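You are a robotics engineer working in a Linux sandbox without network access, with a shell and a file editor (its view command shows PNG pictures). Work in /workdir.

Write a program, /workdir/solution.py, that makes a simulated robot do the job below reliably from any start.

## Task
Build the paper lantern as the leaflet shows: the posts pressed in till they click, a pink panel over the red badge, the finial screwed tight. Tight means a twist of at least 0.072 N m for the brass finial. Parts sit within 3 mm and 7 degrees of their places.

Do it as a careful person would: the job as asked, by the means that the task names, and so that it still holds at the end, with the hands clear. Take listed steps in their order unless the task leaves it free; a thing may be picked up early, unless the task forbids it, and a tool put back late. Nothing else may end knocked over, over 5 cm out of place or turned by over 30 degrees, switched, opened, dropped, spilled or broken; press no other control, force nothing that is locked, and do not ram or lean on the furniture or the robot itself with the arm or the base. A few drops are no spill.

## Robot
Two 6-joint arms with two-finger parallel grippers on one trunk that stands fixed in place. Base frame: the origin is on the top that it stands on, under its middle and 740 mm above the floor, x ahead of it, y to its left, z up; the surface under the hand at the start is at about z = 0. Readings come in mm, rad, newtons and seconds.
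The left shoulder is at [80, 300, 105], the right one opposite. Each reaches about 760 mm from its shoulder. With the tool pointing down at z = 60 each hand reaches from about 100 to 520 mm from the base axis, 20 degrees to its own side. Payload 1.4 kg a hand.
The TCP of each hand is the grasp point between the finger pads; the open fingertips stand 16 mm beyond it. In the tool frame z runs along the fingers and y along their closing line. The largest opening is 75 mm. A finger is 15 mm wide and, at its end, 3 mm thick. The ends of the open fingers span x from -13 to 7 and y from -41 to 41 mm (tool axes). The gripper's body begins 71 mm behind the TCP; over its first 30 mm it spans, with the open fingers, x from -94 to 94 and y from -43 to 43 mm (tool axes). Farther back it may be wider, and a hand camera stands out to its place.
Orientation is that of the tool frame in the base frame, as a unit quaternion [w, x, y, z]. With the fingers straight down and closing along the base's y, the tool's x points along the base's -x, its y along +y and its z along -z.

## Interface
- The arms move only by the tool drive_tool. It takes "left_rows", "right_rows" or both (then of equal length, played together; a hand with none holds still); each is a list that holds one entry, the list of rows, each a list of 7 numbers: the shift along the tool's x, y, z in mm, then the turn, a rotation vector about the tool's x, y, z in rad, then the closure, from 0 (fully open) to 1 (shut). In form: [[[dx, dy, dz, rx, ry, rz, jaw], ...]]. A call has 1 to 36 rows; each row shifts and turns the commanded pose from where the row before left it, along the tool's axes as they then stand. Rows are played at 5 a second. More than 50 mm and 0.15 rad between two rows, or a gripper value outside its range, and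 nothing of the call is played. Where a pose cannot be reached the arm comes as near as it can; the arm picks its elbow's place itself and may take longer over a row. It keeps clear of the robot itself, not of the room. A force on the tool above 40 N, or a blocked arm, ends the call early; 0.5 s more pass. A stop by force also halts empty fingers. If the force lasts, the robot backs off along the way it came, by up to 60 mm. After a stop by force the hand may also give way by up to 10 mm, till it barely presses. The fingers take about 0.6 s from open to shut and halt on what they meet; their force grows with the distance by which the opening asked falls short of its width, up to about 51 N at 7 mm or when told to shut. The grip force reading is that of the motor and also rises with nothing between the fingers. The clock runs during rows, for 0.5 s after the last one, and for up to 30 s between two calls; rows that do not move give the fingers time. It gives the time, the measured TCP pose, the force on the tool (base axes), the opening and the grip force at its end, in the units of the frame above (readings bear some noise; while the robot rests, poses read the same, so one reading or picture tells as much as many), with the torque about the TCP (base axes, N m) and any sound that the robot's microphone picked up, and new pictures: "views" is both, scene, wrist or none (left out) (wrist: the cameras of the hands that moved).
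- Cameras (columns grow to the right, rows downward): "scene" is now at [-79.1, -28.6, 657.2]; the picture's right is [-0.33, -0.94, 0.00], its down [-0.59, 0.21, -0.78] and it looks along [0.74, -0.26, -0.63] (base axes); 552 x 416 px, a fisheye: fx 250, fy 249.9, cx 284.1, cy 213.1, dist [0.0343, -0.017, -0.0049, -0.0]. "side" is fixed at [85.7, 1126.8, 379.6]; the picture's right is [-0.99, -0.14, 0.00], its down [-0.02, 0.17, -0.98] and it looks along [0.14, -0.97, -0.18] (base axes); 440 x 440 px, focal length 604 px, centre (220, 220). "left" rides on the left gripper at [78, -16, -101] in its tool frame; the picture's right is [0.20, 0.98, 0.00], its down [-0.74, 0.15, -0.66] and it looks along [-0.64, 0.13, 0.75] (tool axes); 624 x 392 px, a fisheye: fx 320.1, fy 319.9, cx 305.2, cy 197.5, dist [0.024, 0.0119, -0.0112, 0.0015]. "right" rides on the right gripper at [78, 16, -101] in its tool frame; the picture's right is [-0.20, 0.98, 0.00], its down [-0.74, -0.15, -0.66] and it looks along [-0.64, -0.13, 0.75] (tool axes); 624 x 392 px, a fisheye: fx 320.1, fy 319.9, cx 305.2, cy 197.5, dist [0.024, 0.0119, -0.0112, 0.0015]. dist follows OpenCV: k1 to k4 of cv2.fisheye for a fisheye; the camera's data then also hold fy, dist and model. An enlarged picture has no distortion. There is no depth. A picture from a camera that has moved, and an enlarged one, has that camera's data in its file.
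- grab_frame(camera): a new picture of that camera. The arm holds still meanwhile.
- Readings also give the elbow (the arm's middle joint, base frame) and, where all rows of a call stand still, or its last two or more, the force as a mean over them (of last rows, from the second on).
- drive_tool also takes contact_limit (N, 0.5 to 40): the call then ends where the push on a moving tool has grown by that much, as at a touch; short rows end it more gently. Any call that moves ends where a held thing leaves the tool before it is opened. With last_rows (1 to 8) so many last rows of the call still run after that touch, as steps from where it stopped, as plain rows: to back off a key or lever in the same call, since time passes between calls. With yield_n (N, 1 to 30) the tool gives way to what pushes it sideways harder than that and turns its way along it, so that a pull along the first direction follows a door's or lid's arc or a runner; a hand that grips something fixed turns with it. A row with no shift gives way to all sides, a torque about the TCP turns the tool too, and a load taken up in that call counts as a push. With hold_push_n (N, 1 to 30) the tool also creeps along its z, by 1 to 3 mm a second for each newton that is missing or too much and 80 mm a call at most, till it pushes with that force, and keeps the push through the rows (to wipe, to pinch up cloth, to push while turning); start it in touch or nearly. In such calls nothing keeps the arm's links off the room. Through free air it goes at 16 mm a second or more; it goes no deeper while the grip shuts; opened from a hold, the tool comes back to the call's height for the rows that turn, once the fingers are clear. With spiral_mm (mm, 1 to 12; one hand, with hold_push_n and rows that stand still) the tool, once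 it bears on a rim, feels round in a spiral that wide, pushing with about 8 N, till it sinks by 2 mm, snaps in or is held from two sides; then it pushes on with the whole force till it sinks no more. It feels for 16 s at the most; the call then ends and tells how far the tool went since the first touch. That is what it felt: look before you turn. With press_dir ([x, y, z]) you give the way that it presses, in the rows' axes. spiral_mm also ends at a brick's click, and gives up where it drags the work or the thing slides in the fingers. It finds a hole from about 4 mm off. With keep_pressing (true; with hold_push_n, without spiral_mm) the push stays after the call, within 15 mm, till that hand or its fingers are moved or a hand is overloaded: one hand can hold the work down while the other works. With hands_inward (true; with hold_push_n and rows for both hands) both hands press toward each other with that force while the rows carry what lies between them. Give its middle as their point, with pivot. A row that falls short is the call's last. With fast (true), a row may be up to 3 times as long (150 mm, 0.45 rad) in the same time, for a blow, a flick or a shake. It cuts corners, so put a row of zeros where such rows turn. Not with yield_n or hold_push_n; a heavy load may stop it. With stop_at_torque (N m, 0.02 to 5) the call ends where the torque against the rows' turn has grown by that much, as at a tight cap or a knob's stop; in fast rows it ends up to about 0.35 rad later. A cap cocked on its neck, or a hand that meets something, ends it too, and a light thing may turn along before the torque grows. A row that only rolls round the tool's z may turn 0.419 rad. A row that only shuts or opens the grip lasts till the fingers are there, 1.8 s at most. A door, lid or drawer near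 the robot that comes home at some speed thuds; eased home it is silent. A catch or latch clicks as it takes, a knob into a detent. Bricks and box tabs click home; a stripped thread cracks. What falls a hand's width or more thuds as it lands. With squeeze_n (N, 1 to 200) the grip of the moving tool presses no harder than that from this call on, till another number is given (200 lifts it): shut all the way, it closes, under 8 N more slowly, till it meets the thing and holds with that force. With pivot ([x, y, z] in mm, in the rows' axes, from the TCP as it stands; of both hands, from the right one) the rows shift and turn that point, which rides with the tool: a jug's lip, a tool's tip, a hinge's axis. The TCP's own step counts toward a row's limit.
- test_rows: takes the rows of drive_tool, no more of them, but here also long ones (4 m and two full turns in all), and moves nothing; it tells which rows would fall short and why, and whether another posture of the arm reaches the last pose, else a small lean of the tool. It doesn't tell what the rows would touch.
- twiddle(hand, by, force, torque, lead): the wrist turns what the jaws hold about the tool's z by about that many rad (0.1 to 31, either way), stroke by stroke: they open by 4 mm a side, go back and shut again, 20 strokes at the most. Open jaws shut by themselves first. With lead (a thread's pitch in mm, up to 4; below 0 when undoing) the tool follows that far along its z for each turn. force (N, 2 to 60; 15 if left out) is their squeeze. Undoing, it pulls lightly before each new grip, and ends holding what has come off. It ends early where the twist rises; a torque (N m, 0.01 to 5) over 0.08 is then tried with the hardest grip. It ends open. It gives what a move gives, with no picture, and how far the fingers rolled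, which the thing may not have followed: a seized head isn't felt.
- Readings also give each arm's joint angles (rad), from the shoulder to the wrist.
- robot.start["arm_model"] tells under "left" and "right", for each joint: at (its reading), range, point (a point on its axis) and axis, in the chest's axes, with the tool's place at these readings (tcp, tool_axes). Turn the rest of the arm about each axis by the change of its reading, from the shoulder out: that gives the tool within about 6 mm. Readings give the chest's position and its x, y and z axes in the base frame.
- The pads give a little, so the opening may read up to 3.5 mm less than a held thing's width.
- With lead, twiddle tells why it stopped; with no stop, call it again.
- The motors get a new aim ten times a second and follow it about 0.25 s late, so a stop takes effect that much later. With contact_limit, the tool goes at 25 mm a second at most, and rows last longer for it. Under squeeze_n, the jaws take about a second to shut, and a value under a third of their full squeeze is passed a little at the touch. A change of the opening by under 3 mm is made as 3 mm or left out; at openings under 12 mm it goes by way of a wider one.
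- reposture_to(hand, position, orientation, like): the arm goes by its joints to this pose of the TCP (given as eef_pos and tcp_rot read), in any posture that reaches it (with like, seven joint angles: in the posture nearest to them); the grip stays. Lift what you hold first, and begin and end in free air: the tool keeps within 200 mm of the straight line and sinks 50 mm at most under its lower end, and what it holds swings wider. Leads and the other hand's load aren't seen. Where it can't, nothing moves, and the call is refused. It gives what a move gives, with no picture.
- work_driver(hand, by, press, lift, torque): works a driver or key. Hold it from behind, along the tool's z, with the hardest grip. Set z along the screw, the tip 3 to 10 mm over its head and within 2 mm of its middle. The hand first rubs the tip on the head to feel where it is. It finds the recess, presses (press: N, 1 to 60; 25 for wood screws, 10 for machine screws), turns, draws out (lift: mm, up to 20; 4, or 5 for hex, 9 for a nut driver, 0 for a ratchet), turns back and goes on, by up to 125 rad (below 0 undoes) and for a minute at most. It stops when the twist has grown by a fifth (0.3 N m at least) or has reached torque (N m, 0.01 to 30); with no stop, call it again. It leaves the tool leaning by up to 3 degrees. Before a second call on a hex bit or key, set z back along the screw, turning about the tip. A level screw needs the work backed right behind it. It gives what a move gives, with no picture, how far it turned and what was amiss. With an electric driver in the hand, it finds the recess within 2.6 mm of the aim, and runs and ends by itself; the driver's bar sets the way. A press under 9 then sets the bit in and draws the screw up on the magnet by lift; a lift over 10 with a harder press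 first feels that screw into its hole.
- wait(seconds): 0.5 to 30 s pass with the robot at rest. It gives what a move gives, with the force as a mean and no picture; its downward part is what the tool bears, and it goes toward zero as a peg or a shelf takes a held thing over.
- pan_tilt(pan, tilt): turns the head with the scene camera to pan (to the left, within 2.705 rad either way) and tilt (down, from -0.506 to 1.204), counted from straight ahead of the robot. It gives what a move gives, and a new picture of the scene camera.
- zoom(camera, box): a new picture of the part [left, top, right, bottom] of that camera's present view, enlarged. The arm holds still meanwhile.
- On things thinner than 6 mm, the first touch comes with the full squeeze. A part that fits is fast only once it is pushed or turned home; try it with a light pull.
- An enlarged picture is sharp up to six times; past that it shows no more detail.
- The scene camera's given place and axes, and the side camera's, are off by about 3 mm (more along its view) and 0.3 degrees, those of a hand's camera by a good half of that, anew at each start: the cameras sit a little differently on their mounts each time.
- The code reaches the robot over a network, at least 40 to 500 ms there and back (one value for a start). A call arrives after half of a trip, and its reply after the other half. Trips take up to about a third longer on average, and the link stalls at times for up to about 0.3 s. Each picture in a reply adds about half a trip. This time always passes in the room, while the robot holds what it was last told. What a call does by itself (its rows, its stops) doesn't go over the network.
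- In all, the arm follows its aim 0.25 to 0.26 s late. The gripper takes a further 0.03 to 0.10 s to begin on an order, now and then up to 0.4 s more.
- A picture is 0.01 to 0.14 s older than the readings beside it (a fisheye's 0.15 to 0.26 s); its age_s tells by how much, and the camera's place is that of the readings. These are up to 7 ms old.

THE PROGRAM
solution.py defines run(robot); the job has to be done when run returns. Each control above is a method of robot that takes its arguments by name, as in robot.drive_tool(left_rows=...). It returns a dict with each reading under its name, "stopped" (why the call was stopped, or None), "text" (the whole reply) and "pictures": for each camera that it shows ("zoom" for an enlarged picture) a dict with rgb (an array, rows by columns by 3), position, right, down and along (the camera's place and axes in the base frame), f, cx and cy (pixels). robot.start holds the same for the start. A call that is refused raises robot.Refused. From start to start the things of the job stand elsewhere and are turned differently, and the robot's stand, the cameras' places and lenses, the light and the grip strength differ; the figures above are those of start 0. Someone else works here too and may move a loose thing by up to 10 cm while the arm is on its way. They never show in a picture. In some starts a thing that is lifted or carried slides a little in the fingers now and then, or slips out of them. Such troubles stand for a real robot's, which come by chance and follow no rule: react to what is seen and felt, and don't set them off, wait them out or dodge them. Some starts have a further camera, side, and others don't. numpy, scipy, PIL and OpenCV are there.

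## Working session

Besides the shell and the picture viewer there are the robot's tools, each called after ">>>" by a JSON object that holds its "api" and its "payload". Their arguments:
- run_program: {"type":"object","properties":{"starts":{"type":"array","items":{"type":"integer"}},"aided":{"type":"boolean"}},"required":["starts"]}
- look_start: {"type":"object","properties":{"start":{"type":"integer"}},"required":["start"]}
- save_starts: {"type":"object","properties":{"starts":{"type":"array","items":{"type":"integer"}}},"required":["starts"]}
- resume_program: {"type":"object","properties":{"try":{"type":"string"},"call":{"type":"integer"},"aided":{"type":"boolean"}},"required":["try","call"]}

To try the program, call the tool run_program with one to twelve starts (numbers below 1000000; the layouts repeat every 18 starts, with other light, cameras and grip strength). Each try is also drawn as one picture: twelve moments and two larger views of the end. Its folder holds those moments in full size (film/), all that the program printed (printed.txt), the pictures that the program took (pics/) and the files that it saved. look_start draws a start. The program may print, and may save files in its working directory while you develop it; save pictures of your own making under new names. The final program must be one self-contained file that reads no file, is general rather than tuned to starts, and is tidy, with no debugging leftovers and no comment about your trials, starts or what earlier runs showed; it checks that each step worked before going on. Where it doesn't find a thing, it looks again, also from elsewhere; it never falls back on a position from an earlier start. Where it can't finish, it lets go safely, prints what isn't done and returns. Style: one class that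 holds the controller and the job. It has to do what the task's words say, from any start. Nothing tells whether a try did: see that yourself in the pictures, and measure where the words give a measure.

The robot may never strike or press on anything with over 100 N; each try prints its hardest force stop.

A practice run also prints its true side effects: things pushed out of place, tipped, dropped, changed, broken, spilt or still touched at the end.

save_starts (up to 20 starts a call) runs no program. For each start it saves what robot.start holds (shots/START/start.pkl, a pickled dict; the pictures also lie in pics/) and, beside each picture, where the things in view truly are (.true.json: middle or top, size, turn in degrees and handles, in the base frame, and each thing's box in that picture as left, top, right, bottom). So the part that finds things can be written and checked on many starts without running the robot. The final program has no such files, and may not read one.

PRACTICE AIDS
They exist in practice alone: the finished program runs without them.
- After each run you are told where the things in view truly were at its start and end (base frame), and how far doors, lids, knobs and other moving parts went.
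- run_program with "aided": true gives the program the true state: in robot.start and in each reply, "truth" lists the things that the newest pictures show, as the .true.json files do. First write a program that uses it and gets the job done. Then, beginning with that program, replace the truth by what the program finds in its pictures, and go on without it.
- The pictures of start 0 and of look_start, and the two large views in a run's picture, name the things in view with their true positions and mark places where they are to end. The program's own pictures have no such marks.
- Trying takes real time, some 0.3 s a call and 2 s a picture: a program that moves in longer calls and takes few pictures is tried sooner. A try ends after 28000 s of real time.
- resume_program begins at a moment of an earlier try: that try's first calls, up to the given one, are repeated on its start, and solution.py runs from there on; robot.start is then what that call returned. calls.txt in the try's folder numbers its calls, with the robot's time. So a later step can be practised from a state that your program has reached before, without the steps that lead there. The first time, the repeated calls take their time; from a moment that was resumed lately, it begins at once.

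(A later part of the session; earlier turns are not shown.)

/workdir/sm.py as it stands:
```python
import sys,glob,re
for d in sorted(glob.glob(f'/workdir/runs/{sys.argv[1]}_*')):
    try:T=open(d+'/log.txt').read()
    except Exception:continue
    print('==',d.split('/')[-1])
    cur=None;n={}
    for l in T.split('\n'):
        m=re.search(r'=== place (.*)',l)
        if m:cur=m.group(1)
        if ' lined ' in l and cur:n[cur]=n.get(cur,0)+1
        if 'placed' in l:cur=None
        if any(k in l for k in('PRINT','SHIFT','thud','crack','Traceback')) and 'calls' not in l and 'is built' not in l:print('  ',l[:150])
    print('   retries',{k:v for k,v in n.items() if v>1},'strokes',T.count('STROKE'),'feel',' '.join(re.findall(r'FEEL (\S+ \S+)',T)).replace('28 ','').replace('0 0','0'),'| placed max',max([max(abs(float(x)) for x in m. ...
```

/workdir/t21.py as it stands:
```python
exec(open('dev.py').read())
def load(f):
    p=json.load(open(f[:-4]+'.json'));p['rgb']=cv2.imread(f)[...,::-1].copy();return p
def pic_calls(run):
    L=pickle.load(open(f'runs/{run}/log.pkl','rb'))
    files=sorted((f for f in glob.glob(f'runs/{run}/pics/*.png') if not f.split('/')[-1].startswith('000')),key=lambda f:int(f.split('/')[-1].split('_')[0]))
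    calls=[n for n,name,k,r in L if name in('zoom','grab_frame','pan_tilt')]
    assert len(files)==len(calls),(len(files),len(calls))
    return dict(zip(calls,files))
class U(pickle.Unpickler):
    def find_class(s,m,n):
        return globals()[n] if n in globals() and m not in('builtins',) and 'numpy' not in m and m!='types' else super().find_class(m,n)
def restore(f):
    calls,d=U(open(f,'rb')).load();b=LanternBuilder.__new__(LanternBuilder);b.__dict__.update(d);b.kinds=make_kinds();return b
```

>>> {"api": "run_program", "payload": {"starts": [1008,1009,1010,1011,1012,1013,1014,1015,1016,1017,1018,1019], "aided": true}}

```text
start 1008: the program ran to its end; ended at 1037 s after 569 calls; force stops 0; side effects: none; picture: runs/035_start1008/film.png
truly, at the start (base frame, mm): lantern base middle [268.0, -136.0, 13.0], turned -97.0 degrees; lantern panel middle [210.0, 110.0, 63.0], turned -82.0 degrees; lantern panel middle [349.0, 130.0, 63.0], turned -82.0 degrees; lantern panel middle [280.0, 120.0, 63.0], turned -82.0 degrees; lantern panel middle [418.0, 141.0, 63.0], turned -82.0 degrees; battery tea light middle [474.0, -384.0, 32.0], turned -89.0 degrees; top frame middle [232.0, -405.0, 39.0], turned -56.0 degrees; lantern roof middle [407.0, -483.0, 34.0], turned -170.0 degrees; lantern post middle [225.0, -1.0, 77.0], turned -82.0 degrees; lantern post middle [294.0, 9.0, 77.0], turned -82.0 degrees; lantern post middle [363.0, 19.0, 77.0], turned -82.0 degrees; lantern post middle [433.0, 30.0, 77.0], turned -82.0 degrees; brass finial middle [403.0, -665.0, 12.0], turned -108.0 degrees; tea towel middle [326.0, 367.0, 21.0], its own corners [[207.0, 438.0, 7.0], [207.0, 282.0, 19.0], [443.0, 296.0, 7.0], [443.0, 437.0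, 7.0]], 32% lying open; linen tray middle [325.0, 365.0, 20.0], turned -90.0 degrees; teapot lid middle [646.0, 297.0, 129.0], turned -70.0 degrees
truly, at the end (base frame, mm): lantern base middle [268.0, -136.0, 13.0], turned -97.0 degrees; lantern panel middle [311.0, -141.0, 81.0], turned -97.0 degrees; lantern panel middle [273.0, -93.0, 81.0], turned 173.0 degrees; lantern panel middle [226.0, -131.0, 81.0], turned -97.0 degrees; lantern panel middle [263.0, -178.0, 81.0], turned 173.0 degrees; battery tea light middle [268.0, -136.0, 38.0], turned 39.0 degrees; top frame middle [268.0, -136.0, 169.0], turned 82.0 degrees; lantern roof middle [269.0, -135.0, 167.0], turned 172.0 degrees; lantern post middle [316.0, -98.0, 81.0], turned 173.0 degrees; lantern post middle [221.0, -174.0, 81.0], turned -97.0 degrees; lantern post middle [231.0, -88.0, 81.0], turned -7.0 degrees; lantern post middle [306.0, -184.0, 81.0], turned -97.0 degrees; brass finial middle [268.0, -136.0, 207.0], turned -130.0 degrees
The lantern is built.
calls 569 pics 147 clock 1037.3 real 1953

start 1009: the program ran to its end; ended at 94 s after 47 calls; force stops 0; side effects: none; picture: runs/035_start1009/film.png
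truly, at the start (base frame, mm): lantern base middle [309.0, -114.0, 13.0], turned -90.0 degrees; lantern panel middle [220.0, 161.0, 63.0], turned -89.0 degrees; lantern panel middle [360.0, 164.0, 63.0], turned -89.0 degrees; lantern panel middle [290.0, 162.0, 63.0], turned -89.0 degrees; lantern panel middle [430.0, 166.0, 63.0], turned -89.0 degrees; battery tea light middle [274.0, -531.0, 29.0], turned 160.0 degrees; top frame middle [230.0, -364.0, 39.0], turned 148.0 degrees; lantern roof middle [405.0, -341.0, 34.0], turned 95.0 degrees; lantern post middle [220.0, 49.0, 77.0], turned -89.0 degrees; lantern post middle [290.0, 50.0, 77.0], turned -89.0 degrees; lantern post middle [360.0, 52.0, 77.0], turned -89.0 degrees; lantern post middle [430.0, 54.0, 77.0], turned -89.0 degrees; brass finial middle [76.0, -508.0, 12.0], turned -29.0 degrees; roof board middle [355.0, -400.0, 4.0], turned -90.0 degrees; tea towel middle [326.0, 417.0, 21.0], its own corners [[207.0, 488.0, 7.0], [207.0, 332.0, 19.0], [443.0, 346.0, 7.0], [443.0, 487.0, 7.0]], 32% lying open; linen tray middle [325.0, 415.0, 20.0], turned -90.0 degrees
truly, at the end (base frame, mm): lantern base middle [221.0, -126.0, 13.0], turned -92.0 degrees; lantern panel middle [220.0, 161.0, 63.0], turned -89.0 degrees; lantern panel middle [360.0, 164.0, 63.0], turned -89.0 degrees; lantern panel middle [290.0, 162.0, 63.0], turned -89.0 degrees; lantern panel middle [430.0, 166.0, 63.0], turned -89.0 degrees; battery tea light middle [274.0, -531.0, 29.0], turned 160.0 degrees; top frame middle [230.0, -364.0, 39.0], turned 148.0 degrees; lantern roof middle [405.0, -341.0, 34.0], turned 95.0 degrees; lantern post middle [220.0, 49.0, 77.0], turned -89.0 degrees; lantern post middle [290.0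, 50.0, 77.0], turned -89.0 degrees; lantern post middle [360.0, 52.0, 77.0], turned -89.0 degrees; lantern post middle [430.0, 54.0, 77.0], turned -89.0 degrees; brass finial middle [76.0, -508.0, 12.0], turned -29.0 degrees; roof board middle [355.0, -400.0, 4.0], turned -90.0 degrees; lid middle [630.0, -640.0, 88.0], turned -86.0 degrees; biscuit tin middle [630.0, -640.0, 43.0], turned -86.0 degrees
the base is not where it was
no arm can put a light in its place
no arm can put a light in its place
no arm can put a light in its place
no arm can put a light in its place
no arm can put a light in its place
no arm can put a light in its place
no arm can put a light in its place
Giving up: no arm can put a light in its place. Not done: 1 x light, 4 x post, 2 x pink panel, 2 x green panel, 1 x frame, 1 x roof, the finial
calls 47 pics 34 clock 93.9 real 181

start 1010: the program ran to its end; ended at 1056 s after 574 calls; force stops 0; side effects: none; picture: runs/035_start1010/film.png
truly, at the start (base frame, mm): lantern base middle [267.0, -99.0, 13.0], turned -89.0 degrees; lantern panel middle [239.0, 197.0, 63.0], turned -92.0 degrees; lantern panel middle [379.0, 191.0, 63.0], turned -92.0 degrees; lantern panel middle [309.0, 194.0, 63.0], turned -92.0 degrees; lantern panel middle [448.0, 189.0, 63.0], turned -92.0 degrees; battery tea light middle [289.0, -569.0, 24.0], turned 51.0 degrees; top frame middle [254.0, -338.0, 39.0], turned -79.0 degrees; lantern roof middle [430.0, -355.0, 34.0], turned -90.0 degrees; lantern post middle [232.0, 85.0, 77.0], turned -92.0 degrees; lantern post middle [302.0, 82.0, 77.0], turned -92.0 degrees; lantern post middle [372.0, 80.0, 77.0], turned -92.0 degrees; lantern post middle [442.0, 77.0, 77.0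], turned -92.0 degrees; brass finial middle [387.0, -565.0, 12.0], turned 151.0 degrees; roof board middle [355.0, -400.0, 4.0], turned -90.0 degrees; tea towel middle [326.0, 417.0, 21.0], its own corners [[207.0, 488.0, 7.0], [207.0, 332.0, 19.0], [443.0, 346.0, 7.0], [443.0, 487.0, 7.0]], 32% lying open; linen tray middle [325.0, 415.0, 20.0], turned -90.0 degrees
truly, at the end (base frame, mm): lantern base middle [266.0, -100.0, 13.0], turned -91.0 degrees; lantern panel middle [310.0, -101.0, 81.0], turned -91.0 degrees; lantern panel middle [267.0, -56.0, 81.0], turned 179.0 degrees; lantern panel middle [223.0, -99.0, 81.0], turned -91.0 degrees; lantern panel middle [265.0, -144.0, 81.0], turned 179.0 degrees; battery tea light middle [266.0, -101.0, 38.0], turned 141.0 degrees; top frame middle [266.0, -100.0, 169.0], turned -92.0 degrees; lantern roof middle [267.0, -100.0, 167.0], turned -92.0 degrees; lantern post middle [310.0, -58.0, 81.0], turned 179.0 degrees; lantern post middle [223.0, -142.0, 81.0], turned 179.0 degrees; lantern post middle [309.0, -144.0, 81.0], turned 179.0 degrees; lantern post middle [224.0, -56.0, 81.0], turned 179.0 degrees; brass finial middle [266.0, -100.0, 207.0], turned 157.0 degrees; tea towel middle [326.0, 417.0, 21.0], its own corners [[207.0, 488.0, 7.0], [207.0, 332.0, 19.0], [443.0, 346.0, 7.0], [443.0, 487.0, 7.0]], 32% lying open; linen tray middle [325.0, 415.0, 20.0], turned -90.0 degrees; roof board middle [355.0, -400.0, 4.0], turned -90.0 degrees
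The lantern is built.
calls 574 pics 142 clock 1056.3 real 1829

start 1011: the simulator could not run this start; take another

start 1012: the program ran to its end; ended at 1057 s after 524 calls; force stops 0; side effects: none; picture: runs/035_start1012/film.png
truly, at the start (base frame, mm): lantern base middle [277.0, -168.0, 13.0], turned -82.0 degrees; lantern panel middle [234.0, 116.0, 63.0], turned -96.0 degrees; lantern panel middle [373.0, 102.0, 63.0], turned -96.0 degrees; lantern panel middle [304.0, 109.0, 63.0], turned -96.0 degrees; lantern panel middle [443.0, 95.0, 63.0], turned -96.0 degrees; battery tea light middle [349.0, -667.0, 24.0], turned -109.0 degrees; top frame middle [199.0, -443.0, 39.0], turned -47.0 degrees; lantern roof middle [430.0, -405.0, 34.0], turned -90.0 degrees; lantern post middle [221.0, 5.0, 77.0], turned -96.0 degrees; lantern post middle [291.0, -2.0, 77.0], turned -96.0 degrees; lantern post middle [360.0, -9.0, 77.0], turned -96.0 degrees; lantern post middle [430.0, -16.0, 77.0], turned -96.0 degrees; brass finial middle [293.0, -565.0, 20.0], turned -74.0 degrees; tea towel middle [326.0, 367.0, 21.0], its own corners [[207.0, 438.0, 7.0], [207.0, 282.0, 19.0], [443.0, 296.0, 7.0], [443.0, 437.0, 7.0]], 32% lying open; linen tray middle [325.0, 365.0, 20.0], turned -90.0 degrees; roof board middle [355.0, -450.0, 4.0], turned -90.0 degrees
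truly, at the end (base frame, mm): lantern base middle [275.0, -167.0, 13.0], turned -85.0 degrees; lantern panel middle [232.0, -171.0, 81.0], turned -85.0 degrees; lantern panel middle [271.0, -125.0, 81.0], turned -175.0 degrees; lantern panel middle [318.0, -163.0, 81.0], turned -85.0 degrees; lantern panel middle [279.0, -210.0, 81.0], turned -175.0 degrees; battery tea light middle [275.0, -167.0, 38.0], turned -59.0 degrees; top frame middle [276.0, -167.0, 169.0], turned 94.0 degrees; lantern roof middle [275.0, -167.0, 167.0], turned -87.0 degrees; lantern post middle [315.0, -121.0, 81.0], turned -175.0 degrees; lantern post middle [229.0, -128.0, 81.0], turned -175.0 degrees; lantern post middle [237.0, -214.0, 81.0], turned -174.0 degrees; lantern post middle [322.0, -207.0, 81.0], turned -85.0 degrees; brass finial middle [276.0, -167.0, 207.0], turned -140.0 degrees; tea towel middle [326.0, 367.0, 21.0], its own corners [[207.0, 438.0, 7.0], [207.0, 282.0, 19.0], [443.0, 296.0, 7.0], [443.0, 437.0, 7.0]], 32% lying open; linen tray middle [325.0, 365.0, 20.0], turned -90.0 degrees
The lantern is built.
calls 524 pics 132 clock 1057.3 real 1841

start 1013: the program ran to its end; ended at 1068 s after 551 calls; force stops 0; side effects: none; picture: runs/035_start1013/film.png
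truly, at the start (base frame, mm): lantern base middle [317.0, 249.0, 13.0], turned -88.0 degrees; lantern panel middle [240.0, 504.0, 63.0], turned -89.0 degrees; lantern panel middle [380.0, 507.0, 63.0], turned -89.0 degrees; lantern panel middle [310.0, 506.0, 63.0], turned -89.0 degrees; lantern panel middle [450.0, 508.0, 63.0], turned -89.0 degrees; battery tea light middle [461.0, -183.0, 28.0], turned -59.0 degrees; top frame middle [170.0, -24.0, 36.0], turned -93.0 degrees; lantern roof middle [346.0, 1.0, 34.0], turned 157.0 degrees; lantern post middle [241.0, 392.0, 77.0], turned -89.0 degrees; lantern post middle [311.0, 393.0, 77.0], turned -89.0 degrees; lantern post middle [381.0, 395.0, 77.0], turned -89.0 degrees; lantern post middle [451.0, 396.0, 77.0], turned -89.0 degrees; brass finial middle [492.0, -121.0, 20.0], turned -132.0 degrees; tea towel middle [326.0, 767.0, 21.0], its own corners [[207.0, 838.0, 7.0], [207.0, 682.0, 19.0], [443.0, 696.0, 7.0], [443.0, 837.0, 7.0]], 32% lying open; linen tray middle [325.0, 765.0, 20.0], turned -90.0 degrees; lid middle [630.0, -290.0, 88.0], turned -86.0 degrees
truly, at the end (base frame, mm): lantern base middle [315.0, 249.0, 13.0], turned -94.0 degrees; lantern panel middle [272.0, 251.0, 81.0], turned 86.0 degrees; lantern panel middle [313.0, 205.0, 81.0], turned 176.0 degrees; lantern panel middle [358.0, 246.0, 81.0], turned 86.0 degrees; lantern panel middle [319.0, 291.0, 81.0], turned 176.0 degrees; battery tea light middle [315.0, 248.0, 38.0], turned -6.0 degrees; top frame middle [315.0, 249.0, 169.0], turned 85.0 degrees; lantern roof middle [314.0, 249.0, 167.0], turned 175.0 degrees; lantern post middle [361.0, 289.0, 81.0], turned -93.0 degrees; lantern post middle [356.0, 203.0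, 81.0], turned -93.0 degrees; lantern post middle [270.0, 209.0, 81.0], turned -94.0 degrees; lantern post middle [275.0, 294.0, 81.0], turned -94.0 degrees; brass finial middle [315.0, 249.0, 207.0], turned -155.0 degrees; lid middle [630.0, -290.0, 88.0], turned -86.0 degrees; biscuit tin middle [630.0, -290.0, 43.0], turned -86.0 degrees; roof board middle [355.0, -50.0, 4.0], turned -90.0 degrees
The lantern is built.
calls 551 pics 135 clock 1067.8 real 1948

start 1014: the program ran to its end; ended at 1052 s after 516 calls; force stops 0; side effects: none; picture: runs/035_start1014/film.png
truly, at the start (base frame, mm): lantern base middle [272.0, -164.0, 13.0], turned -75.0 degrees; lantern panel middle [213.0, 137.0, 63.0], turned -91.0 degrees; lantern panel middle [353.0, 135.0, 63.0], turned -91.0 degrees; lantern panel middle [283.0, 136.0, 63.0], turned -91.0 degrees; lantern panel middle [423.0, 134.0, 63.0], turned -91.0 degrees; battery tea light middle [194.0, -542.0, 29.0], turned -82.0 degrees; top frame middle [272.0, -405.0, 39.0], turned -90.0 degrees; lantern roof middle [492.0, -490.0, 34.0], turned 126.0 degrees; lantern post middle [210.0, 25.0, 77.0], turned -91.0 degrees; lantern post middle [280.0, 24.0, 77.0], turned -91.0 degrees; lantern post middle [350.0, 23.0, 77.0], turned -91.0 degrees; lantern post middle [420.0, 22.0, 77.0], turned -91.0 degrees; brass finial middle [287.0, -567.0, 20.0], turned 85.0 degrees; tea towel middle [326.0, 367.0, 21.0], its own corners [[207.0, 438.0, 7.0], [207.0, 282.0, 19.0], [443.0, 296.0, 7.0], [443.0, 437.0, 7.0]], 32% lying open; linen tray middle [325.0, 365.0, 20.0], turned -90.0 degrees; roof board middle [355.0, -450.0, 4.0], turned -90.0 degrees
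truly, at the end (base frame, mm): lantern base middle [263.0, -167.0, 13.0], turned -92.0 degrees; lantern panel middle [307.0, -169.0, 81.0], turned -92.0 degrees; lantern panel middle [265.0, -124.0, 81.0], turned 178.0 degrees; lantern panel middle [221.0, -166.0, 81.0], turned -92.0 degrees; lantern panel middle [263.0, -211.0, 81.0], turned 178.0 degrees; battery tea light middle [263.0, -168.0, 38.0], turned 20.0 degrees; top frame middle [264.0, -168.0, 169.0], turned -93.0 degrees; lantern roof middle [265.0, -169.0, 167.0], turned 87.0 degrees; lantern post middle [308.0, -126.0, 81.0], turned 178.0 degrees; lantern post middle [223.0, -123.0, 81.0], turned 178.0 degrees; lantern post middle [219.0, -209.0, 81.0], turned 177.0 degrees; lantern post middle [305.0, -212.0, 81.0], turned -92.0 degrees; brass finial middle [264.0, -168.0, 207.0], turned 145.0 degrees; tea towel middle [326.0, 367.0, 21.0], its own corners [[207.0, 438.0, 7.0], [207.0, 282.0, 19.0], [443.0, 296.0, 7.0], [443.0, 437.0, 7.0]], 32% lying open; linen tray middle [325.0, 365.0, 20.0], turned -90.0 degrees; teapot lid middle [646.0, 297.0, 129.0], turned -70.0 degrees
the finial is not where it was
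The lantern is built.
calls 516 pics 140 clock 1051.6 real 1864

start 1015: the program ran to its end; ended at 1016 s after 562 calls; force stops 0; side effects: none; picture: runs/035_start1015/film.png
truly, at the start (base frame, mm): lantern base middle [278.0, -99.0, 13.0], turned -76.0 degrees; lantern panel middle [212.0, 168.0, 63.0], turned -84.0 degrees; lantern panel middle [351.0, 184.0, 63.0], turned -84.0 degrees; lantern panel middle [281.0, 176.0, 63.0], turned -84.0 degrees; lantern panel middle [420.0, 192.0, 63.0], turned -84.0 degrees; battery tea light middle [131.0, -489.0, 24.0], turned 157.0 degrees; top frame middle [264.0, -347.0, 39.0], turned 71.0 degrees; lantern roof middle [430.0, -355.0, 34.0], turned -90.0 degrees; lantern post middle [222.0, 57.0, 77.0], turned -84.0 degrees; lantern post middle [292.0, 65.0, 77.0], turned -84.0 degrees; lantern post middle [362.0, 72.0, 77.0], turned -84.0 degrees; lantern post middle [431.0, 80.0, 77.0], turned -84.0 degrees; brass finial middle [394.0, -558.0, 12.0], turned 85.0 degrees; roof board middle [355.0, -400.0, 4.0], turned -90.0 degrees; tea towel middle [326.0, 417.0, 21.0], its own corners [[207.0, 488.0, 7.0], [207.0, 332.0, 19.0], [443.0, 346.0, 7.0], [443.0, 487.0, 7.0]], 32% lying open; linen tray middle [325.0, 415.0, 20.0], turned -90.0 degrees
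truly, at the end (base frame, mm): lantern base middle [278.0, -100.0, 13.0], turned -78.0 degrees; lantern panel middle [236.0, -110.0, 81.0], turned -78.0 degrees; lantern panel middle [268.0, -58.0, 81.0], turned -168.0 degrees; lantern panel middle [320.0, -91.0, 81.0], turned -77.0 degrees; lantern panel middle [288.0, -142.0, 81.0], turned -168.0 degrees; battery tea light middle [277.0, -99.0, 38.0], turned -71.0 degrees; top frame middle [278.0, -100.0, 169.0], turned 101.0 degrees; lantern roof middle [279.0, -101.0, 167.0], turned -79.0 degrees; lantern post middle [311.0, -49.0, 81.0], turned -168.0 degrees; lantern post middle [246.0, -152.0, 81.0], turned -168.0 degrees; lantern post middle [329.0, -133.0, 81.0], turned -77.0 degrees; lantern post middle [227.0, -68.0, 81.0], turned -167.0 degrees; brass finial middle [278.0, -100.0, 207.0], turned 173.0 degrees; roof board middle [355.0, -400.0, 4.0], turned -90.0 degrees
the roof is not where it was
The lantern is built.
calls 562 pics 155 clock 1015.5 real 1911

start 1016: the program ran to its end; ended at 1192 s after 573 calls; force stops 0; side effects: none; picture: runs/035_start1016/film.png
truly, at the start (base frame, mm): lantern base middle [313.0, 245.0, 13.0], turned -62.0 degrees; lantern panel middle [237.0, 507.0, 63.0], turned -84.0 degrees; lantern panel middle [376.0, 521.0, 63.0], turned -84.0 degrees; lantern panel middle [307.0, 514.0, 63.0], turned -84.0 degrees; lantern panel middle [446.0, 527.0, 63.0], turned -85.0 degrees; battery tea light middle [345.0, -254.0, 24.0], turned -9.0 degrees; top frame middle [159.0, -10.0, 36.0], turned -68.0 degrees; lantern roof middle [460.0, -99.0, 34.0], turned 90.0 degrees; lantern post middle [246.0, 395.0, 77.0], turned -84.0 degrees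; lantern post middle [316.0, 402.0, 77.0], turned -85.0 degrees; lantern post middle [385.0, 409.0, 77.0], turned -84.0 degrees; lantern post middle [455.0, 416.0, 77.0], turned -84.0 degrees; brass finial middle [362.0, -160.0, 20.0], turned -3.0 degrees; tea towel middle [326.0, 767.0, 21.0], its own corners [[207.0, 838.0, 7.0], [207.0, 682.0, 19.0], [443.0, 696.0, 7.0], [443.0, 837.0, 7.0]], 32% lying open; linen tray middle [325.0, 765.0, 20.0], turned -90.0 degrees; lid middle [630.0, -290.0, 88.0], turned -86.0 degrees
truly, at the end (base frame, mm): lantern base middle [311.0, 246.0, 13.0], turned -66.0 degrees; lantern panel middle [351.0, 263.0, 81.0], turned 114.0 degrees; lantern panel middle [329.0, 206.0, 81.0], turned -156.0 degrees; lantern panel middle [273.0, 229.0, 81.0], turned 115.0 degrees; lantern panel middle [294.0, 285.0, 81.0], turned -156.0 degrees; battery tea light middle [311.0, 246.0, 38.0], turned 30.0 degrees; top frame middle [312.0, 246.0, 169.0], turned 113.0 degrees; lantern roof middle [312.0, 247.0, 167.0], turned 113.0 degrees; lantern post middle [369.0, 225.0, 81.0], turned -65.0 degrees; lantern post middle [290.0, 189.0, 81.0], turned -156.0 degrees; lantern post middle [255.0, 268.0, 81.0], turned -66.0 degrees; lantern post middle [333.0, 303.0, 81.0], turned -66.0 degrees; brass finial middle [312.0, 246.0, 207.0], turned -148.0 degrees; roof board middle [355.0, -50.0, 4.0], turned -90.0 degrees; lid middle [630.0, -290.0, 88.0], turned -86.0 degrees; biscuit tin middle [630.0, -290.0, 43.0], turned -86.0 degrees
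The lantern is built.
calls 573 pics 143 clock 1191.4 real 2182

start 1017: the program ran to its end; ended at 1232 s after 708 calls; force stops 0; side effects: none; picture: runs/035_start1017/film.png
truly, at the start (base frame, mm): lantern base middle [289.0, 228.0, 13.0], turned -109.0 degrees; lantern panel middle [226.0, 521.0, 63.0], turned -88.0 degrees; lantern panel middle [366.0, 525.0, 63.0], turned -88.0 degrees; lantern panel middle [296.0, 523.0, 63.0], turned -88.0 degrees; lantern panel middle [436.0, 527.0, 63.0], turned -88.0 degrees; battery tea light middle [393.0, -152.0, 32.0], turned -55.0 degrees; top frame middle [272.0, -5.0, 39.0], turned -90.0 degrees; lantern roof middle [430.0, -5.0, 34.0], turned -90.0 degrees; lantern post middle [228.0, 409.0, 77.0], turned -88.0 degrees; lantern post middle [298.0, 411.0, 77.0], turned -88.0 degrees; lantern post middle [368.0, 413.0, 77.0], turned -88.0 degrees; lantern post middle [438.0, 415.0, 77.0], turned -88.0 degrees; brass finial middle [347.0, -228.0, 12.0], turned 21.0 degrees; tea towel middle [326.0, 767.0, 21.0], its own corners [[207.0, 838.0, 7.0], [207.0, 682.0, 19.0], [443.0, 696.0, 7.0], [443.0, 837.0, 7.0]], 32% lying open; linen tray middle [325.0, 765.0, 20.0], turned -90.0 degrees; lid middle [630.0, -290.0, 88.0], turned -86.0 degrees
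truly, at the end (base frame, mm): lantern base middle [309.0, 249.0, 13.0], turned -137.0 degrees; lantern panel middle [279.0, 280.0, 81.0], turned -137.0 degrees; lantern panel middle [340.0, 278.0, 81.0], turned 134.0 degrees; lantern panel middle [338.0, 217.0, 81.0], turned -136.0 degrees; lantern panel middle [278.0, 218.0, 81.0], turned 134.0 degrees; battery tea light middle [309.0, 248.0, 38.0], turned -26.0 degrees; top frame middle [309.0, 249.0, 169.0], turned -138.0 degrees; lantern roof middle [309.0, 250.0, 167.0], turned -138.0 degrees; lantern post middle [307.0, 188.0, 81.0], turned -137.0 degrees; lantern post middle [370.0, 247.0, 81.0], turned -137.0 degrees; lantern post middle [311.0, 309.0, 81.0], turned -137.0 degrees; lantern post middle [248.0, 250.0, 81.0], turned -137.0 degrees; brass finial middle [309.0, 249.0, 207.0], turned -167.0 degrees; roof board middle [355.0, -50.0, 4.0], turned -90.0 degrees; lid middle [630.0, -290.0, 88.0], turned -86.0 degrees; biscuit tin middle [630.0, -290.0, 43.0], turned -86.0 degrees
no free way for the left arm
The lantern is built.
calls 708 pics 151 clock 1232.4 real 2233

start 1018: the program ran to its end; ended at 1297 s after 603 calls; force stops 0; side effects: none; picture: runs/035_start1018/film.png
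truly, at the start (base frame, mm): lantern base middle [316.0, -50.0, 13.0], turned -96.0 degrees; lantern panel middle [236.0, 231.0, 63.0], turned -92.0 degrees; lantern panel middle [376.0, 226.0, 63.0], turned -92.0 degrees; lantern panel middle [307.0, 229.0, 63.0], turned -92.0 degrees; lantern panel middle [446.0, 224.0, 63.0], turned -92.0 degrees; battery tea light middle [357.0, -490.0, 27.0], turned -178.0 degrees; top frame middle [206.0, -320.0, 39.0], turned 87.0 degrees; lantern roof middle [430.0, -305.0, 34.0], turned -90.0 degrees; lantern post middle [230.0, 120.0, 77.0], turned -92.0 degrees; lantern post middle [300.0, 117.0, 77.0], turned -92.0 degrees; lantern post middle [370.0, 114.0, 77.0], turned -92.0 degrees; lantern post middle [440.0, 112.0, 77.0], turned -92.0 degrees; brass finial middle [218.0, -511.0, 12.0], turned -150.0 degrees; roof board middle [355.0, -350.0, 4.0], turned -90.0 degrees; post board middle [337.0, 188.0, 13.0], turned -92.0 degrees; tea towel middle [326.0, 467.0, 21.0], its own corners [[207.0, 538.0, 7.0], [207.0, 382.0, 19.0], [443.0, 396.0, 7.0], [443.0, 537.0, 7.0]], 32% lying open
truly, at the end (base frame, mm): lantern base middle [314.0, -51.0, 13.0], turned -100.0 degrees; lantern panel middle [357.0, -57.0, 81.0], turned -100.0 degrees; lantern panel middle [308.0, -93.0, 81.0], turned -9.0 degrees; lantern panel middle [272.0, -44.0, 81.0], turned -100.0 degrees; lantern panel middle [322.0, -9.0, 81.0], turned -10.0 degrees; top frame middle [315.0, -51.0, 169.0], turned 79.0 degrees; lantern roof middle [316.0, -51.0, 167.0], turned -11.0 degrees; lantern post middle [350.0, -100.0, 81.0], turned 171.0 degrees; lantern post middle [364.0, -16.0, 81.0], turned -100.0 degrees; lantern post middle [265.0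, -86.0, 81.0], turned 171.0 degrees; lantern post middle [279.0, -1.0, 81.0], turned 170.0 degrees; brass finial middle [315.0, -51.0, 207.0], turned 126.0 degrees; roof board middle [355.0, -350.0, 4.0], turned -90.0 degrees; post board middle [337.0, 188.0, 13.0], turned -92.0 degrees; teapot lid middle [646.0, 397.0, 129.0], turned -70.0 degrees; mug middle [670.0, 220.0, 48.0], turned -120.0 degrees
The lantern is built.
calls 603 pics 149 clock 1296.8 real 2231

start 1019: the program ran to its end; ended at 1146 s after 546 calls; force stops 0; side effects: none; picture: runs/035_start1019/film.png
truly, at the start (base frame, mm): lantern base middle [305.0, -133.0, 13.0], turned -115.0 degrees; lantern panel middle [221.0, 173.0, 63.0], turned -93.0 degrees; lantern panel middle [361.0, 166.0, 63.0], turned -93.0 degrees; lantern panel middle [291.0, 170.0, 63.0], turned -93.0 degrees; lantern panel middle [431.0, 162.0, 63.0], turned -93.0 degrees; battery tea light middle [291.0, -501.0, 32.0], turned -80.0 degrees; top frame middle [253.0, -363.0, 39.0], turned -112.0 degrees; lantern roof middle [430.0, -355.0, 34.0], turned -90.0 degrees; lantern post middle [213.0, 62.0, 77.0], turned -93.0 degrees; lantern post middle [283.0, 58.0, 77.0], turned -93.0 degrees; lantern post middle [353.0, 54.0, 77.0], turned -93.0 degrees; lantern post middle [423.0, 50.0, 77.0], turned -93.0 degrees; brass finial middle [368.0, -506.0, 20.0], turned -38.0 degrees; roof board middle [355.0, -400.0, 4.0], turned -90.0 degrees; tea towel middle [326.0, 417.0, 21.0], its own corners [[207.0, 488.0, 7.0], [207.0, 332.0, 19.0], [443.0, 346.0, 7.0], [443.0, 487.0, 7.0]], 32% lying open; linen tray middle [325.0, 415.0, 20.0], turned -90.0 degrees
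truly, at the end (base frame, mm): lantern base middle [305.0, -133.0, 13.0], turned -116.0 degrees; lantern panel middle [345.0, -153.0, 81.0], turned -116.0 degrees; lantern panel middle [287.0, -172.0, 81.0], turned 154.0 degrees; lantern panel middle [267.0, -116.0, 81.0], turned -115.0 degrees; lantern panel middle [324.0, -95.0, 81.0], turned -25.0 degrees; battery tea light middle [305.0, -133.0, 38.0], turned -2.0 degrees; top frame middle [306.0, -134.0, 169.0], turned -117.0 degrees; lantern roof middle [306.0, -134.0, 167.0], turned -27.0 degrees; lantern post middle [363.0, -113.0, 81.0], turned -115.0 degrees; lantern post middle [326.0, -191.0, 81.0], turned -116.0 degrees; lantern post middle [249.0, -154.0, 81.0], turned -116.0 degrees; lantern post middle [286.0, -76.0, 81.0], turned -116.0 degrees; brass finial middle [306.0, -134.0, 207.0], turned 176.0 degrees; post board middle [322.0, 128.0, 13.0], turned -93.0 degrees; roof board middle [355.0, -400.0, 4.0], turned -90.0 degrees; tea towel middle [326.0, 417.0, 21.0], its own corners [[207.0, 488.0, 7.0], [207.0, 332.0, 19.0], [443.0, 346.0, 7.0], [443.0, 487.0, 7.0]], 32% lying open
The lantern is built.
calls 546 pics 136 clock 1145.5 real 1998
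```

```bash
cd /workdir; python sm.py 035 | cut -c1-220; tail -32 runs/035_start1009/log.txt | cut -c1-200 | head -24; cat feas.py | head -60
```

```text
== 035_start1008
   retries {'green panel 4': 2} strokes 27 feel 0.096 0.129 0.131 | placed max 0.6
== 035_start1009
   === PRINT the base is not where it was
   === PRINT no arm can put a light in its place
   === PRINT no arm can put a light in its place
   === PRINT no arm can put a light in its place
   === PRINT no arm can put a light in its place
   === PRINT no arm can put a light in its place
   === PRINT no arm can put a light in its place
   === PRINT no arm can put a light in its place
   Traceback (most recent call last):
   === PRINT Giving up: no arm can put a light in its place. Not done: 1 x light, 4 x post, 2 x pink panel, 2 x green panel, 1 x frame, 1 x roof, the fin
   retries {} strokes 0 feel  | placed max 0
== 035_start1010
   retries {} strokes 26 feel 0.092 0.011 0.091 29.5 -0.002 0.090 31.0.241 31.0.204 | placed max 0.5
== 035_start1012
   retries {} strokes 25 feel 0.085 0.231 0.139 | placed max 0.5
== 035_start1013
   retries {} strokes 26 feel 0.107 0.127 0.100 0.087 29.5 0.212 29.5 0.260 | placed max 0.6
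== 035_start1014
   === PRINT the finial is not where it was
   retries {} strokes 24 feel 0.144 0.340.199 | placed max 0.7
== 035_start1015
   === PRINT the roof is not where it was
   retries {} strokes 27 feel 0.10.119 0.117 29.5 0.231 29.5 0.213 | placed max 1.0
== 035_start1016
   retries {'post 2': 2, 'post 4': 2} strokes 27 feel 0.083 0.251 0.225 | placed max 0.4
== 035_start1017
   #123 t226 === SHIFT left post 1 -25.5 25.5 0.0 | -0.0 0.0 -22.0
   #137 t258 === SHIFTED -5.6 11.6 0.0 | 0.0 0.0 -2.8
   === PRINT no free way for the left arm
   retries {'roof': 2} strokes 31 feel 0.120.009 0.148 29.5 -0.053 0.137 31.0.020 0.125 32.5 0.000 0.127 34.0.016 0.136 35.5 -0.007 0.133 37.0.003 0.108 38.5 0.315 38.5 0.252 | placed max 0.7
== 035_start1018
   retries {'green panel 3': 5} strokes 26 feel 0.146 0.110 0.103 29.5 0.192 29.5 0.243 | placed max 0.6
== 035_start1019
   retries {} strokes 23 feel 0.065 0.175 0.180 | placed max 0.6
   #46 t82 see scene base True sc 0.83 sh 1611 su 0 d -0.0 -0.0 -0.1 | 0.0 0.0 0.0 cpu 0.24
=== PRINT no arm can put a light in its place
=== PRINT no arm can put a light in its place
=== PRINT no arm can put a light in its place
=== PRINT no arm can put a light in its place
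=== PRINT no arm can put a light in its place
=== PRINT no arm can put a light in its place
=== PRINT no arm can put a light in its place
Traceback (most recent call last):
  File "solution.py", line 2412, in _build
    try:LanternBuilder.build(s)
        ~~~~~~~~~~~~~~~~~~~~^^^
  File "solution.py", line 2283, in build
    self.persist(lambda: self.fit_next(sort), lambda: not self.open_seats(sort))
    ~~~~~~~~~~~~^^^^^^^^^^^^^^^^^^^^^^^^^^^^^^^^^^^^^^^^^^^^^^^^^^^^^^^^^^^^^^^^
  File "solution.py", line 2273, in persist
    step()
    ~~~~^^
  File "solution.py", line 2283, in <lambda>
    self.persist(lambda: self.fit_next(sort), lambda: not self.open_seats(sort))
                         ~~~~~~~~~~~~~^^^^^^
  File "solution.py", line 2252, in fit_next
    plan, part, seat = self.choose(sort)
                       ~~~~~~~~~~~^^^^^^
exec(open('t21.py').read())
import sys,copy
CAL=[]
for f in sorted(glob.glob('runs/031_*/ck_end.pkl')+glob.glob('runs/029_*/ck_end.pkl')):
    try:b=restore(f)
    except Exception as e:continue
    for a in b.arms.values():
        if a.calibrated:CAL.append((a.offset,a.sag,inv(ARM_FOOT[a.side])@a.foot.local))
if __name__=='__main__' and len(sys.argv)==1:
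    for c in CAL:print(c[0]*1e3,gap(np.eye(4),c[2])*[1,1,1,1e3,1e3,1e3])
class Fake:
    start=pickle.load(open('shots/0/start.pkl','rb'))
KINDS=make_kinds()
def world(s,cal,rng=None,shift=0):
    global make_kinds
    make_kinds=lambda:KINDS
    Fake.start=pickle.load(open(f'shots/{s}/start.pkl','rb'))
    b=LanternBuilder(Fake);d={}
    for t in truth(s):d.setdefault(t['name'],[]).append(t)
    for k,a in enumerate(b.arms.values()):
        a.offset,a.sag,F=CAL[(cal+7*k)%len(CAL)];a.foot.local=ARM_FOOT[a.side]@F;a.calibrated=True
    def put(kind,name,z,dy=0):
        t=d[name][0];T=pose((*t['centre'][:2],t['centre'][2]-z),(0,0,(t['yaw']+dy)*DEG));b.add_part(kind,kind,T,np.zeros(6));return T
    put('base','lantern base',13);put('frame','top frame',31,90);R=put('roof','lantern roof',26);put('light','battery tea light',24)
    t=d['brass finial'][0]
    b.add_part('finial','finial',pose(t['centre'],(0,0,(rng.uniform(0,360) if rng else t['yaw'])*DEG))@spin(1,np.pi/2)@raised(-15),np.zeros(6))
    P=np.array([t['centre'] for t in d['lantern post']]);kit=pose((*P.mean(0)[:2],0),(0,0,(d['lantern post'][0]['yaw']+90)*DEG))
    b.add_node('kit',None,kit,np.zeros(6));b.left_bound=kit[1,3]+200;b.spare=R[:3,3].copy();b.spare[2]=8
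    b.right_bound=min(b.right_bound,R[1,3]-290,*[b.where(k)[1,3]-120 for k in('light','finial','frame')])
    b.racks=[(kit@T,half) for T,half in [block(150,120,0,8,(0,72)),block(142,14,0,24)]+[block(11,34,0,27,(x,112)) for x in RACK_PLACES]]
    sorts=['pink panel']*2+['green panel']*2
    if rng:sorts=list(rng.permutation(sorts))
    for k,(x,sort) in enumerate(zip(RACK_PLACES,sorts),1):
        b.add_part(f'post {k}','post',pose((x,0,12)),np.zeros(6),'kit')
        b.add_part(f'{sort} {k}','panel',pose((x,112,8),(0,0,-np.pi/2)),np.zeros(6),'kit').sort=str(sort)
    b.badge_seen=True
    return b
def walk(b):
    out=[]
    for sort,_ in STEPS:
        while b.open_seats(sort):
            if len(b.seated('post'))>2 and not b.shifted:
                t0=time.process_time();p=b.plan_shift()
                if p:
                    out.append('SHIFT[%s %s%d z%.0f c%.0f cpu%.0f]'%(gap(b.where('base'),p.goal)[[0,1,5]].round(1),p.arm.side[0],np.arccos(-p.grip[2,2])/DEG+.5,p.grip[2,3],p.cost,time.process_time()-t0));b.parts['base'].local=p.goal;b.shifted=True
            try:plan,part,seat=b.choose(sort)
            except Setback:
                out.append(sort[:5]+':FAIL');seat=b.open_seats(sort)[0];part=[p for p in b.parts.values() if p.sort==sort and p.parent!='base'][0]
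            else:out.append('%s%d/%.0f'%(plan.arm.side[0],np.arccos(-plan.grip[2,2])/DEG+.5,plan.cost))
            part.seat=seat;b.attach(part,'base',seat,SEATED)
    return out
def walk_finial(b):
    out=[];part=b.parts['finial'];p=b.plan_stand_up(part)
    out.append('up:%s/%.0f'%(p.arm.side[0],p.cost) if p else 'up:FAIL')
    b.attach(part,None,pose(b.spare),np.zeros(6))
    for st in b.plan_strokes():
        plan=b.plan(part,pose(b.on_rod(0)),Record(**{**vars(HOLDS['finial']),'tilts':[st.tilt]*3}),[st.arm.side])
        if plan:return out+['rod:%s%d/%.0f'%(st.arm.side[0],st.tilt,st.cost)]
    return out+['rod:FAIL']
def disturb(b,kind,rng):
```

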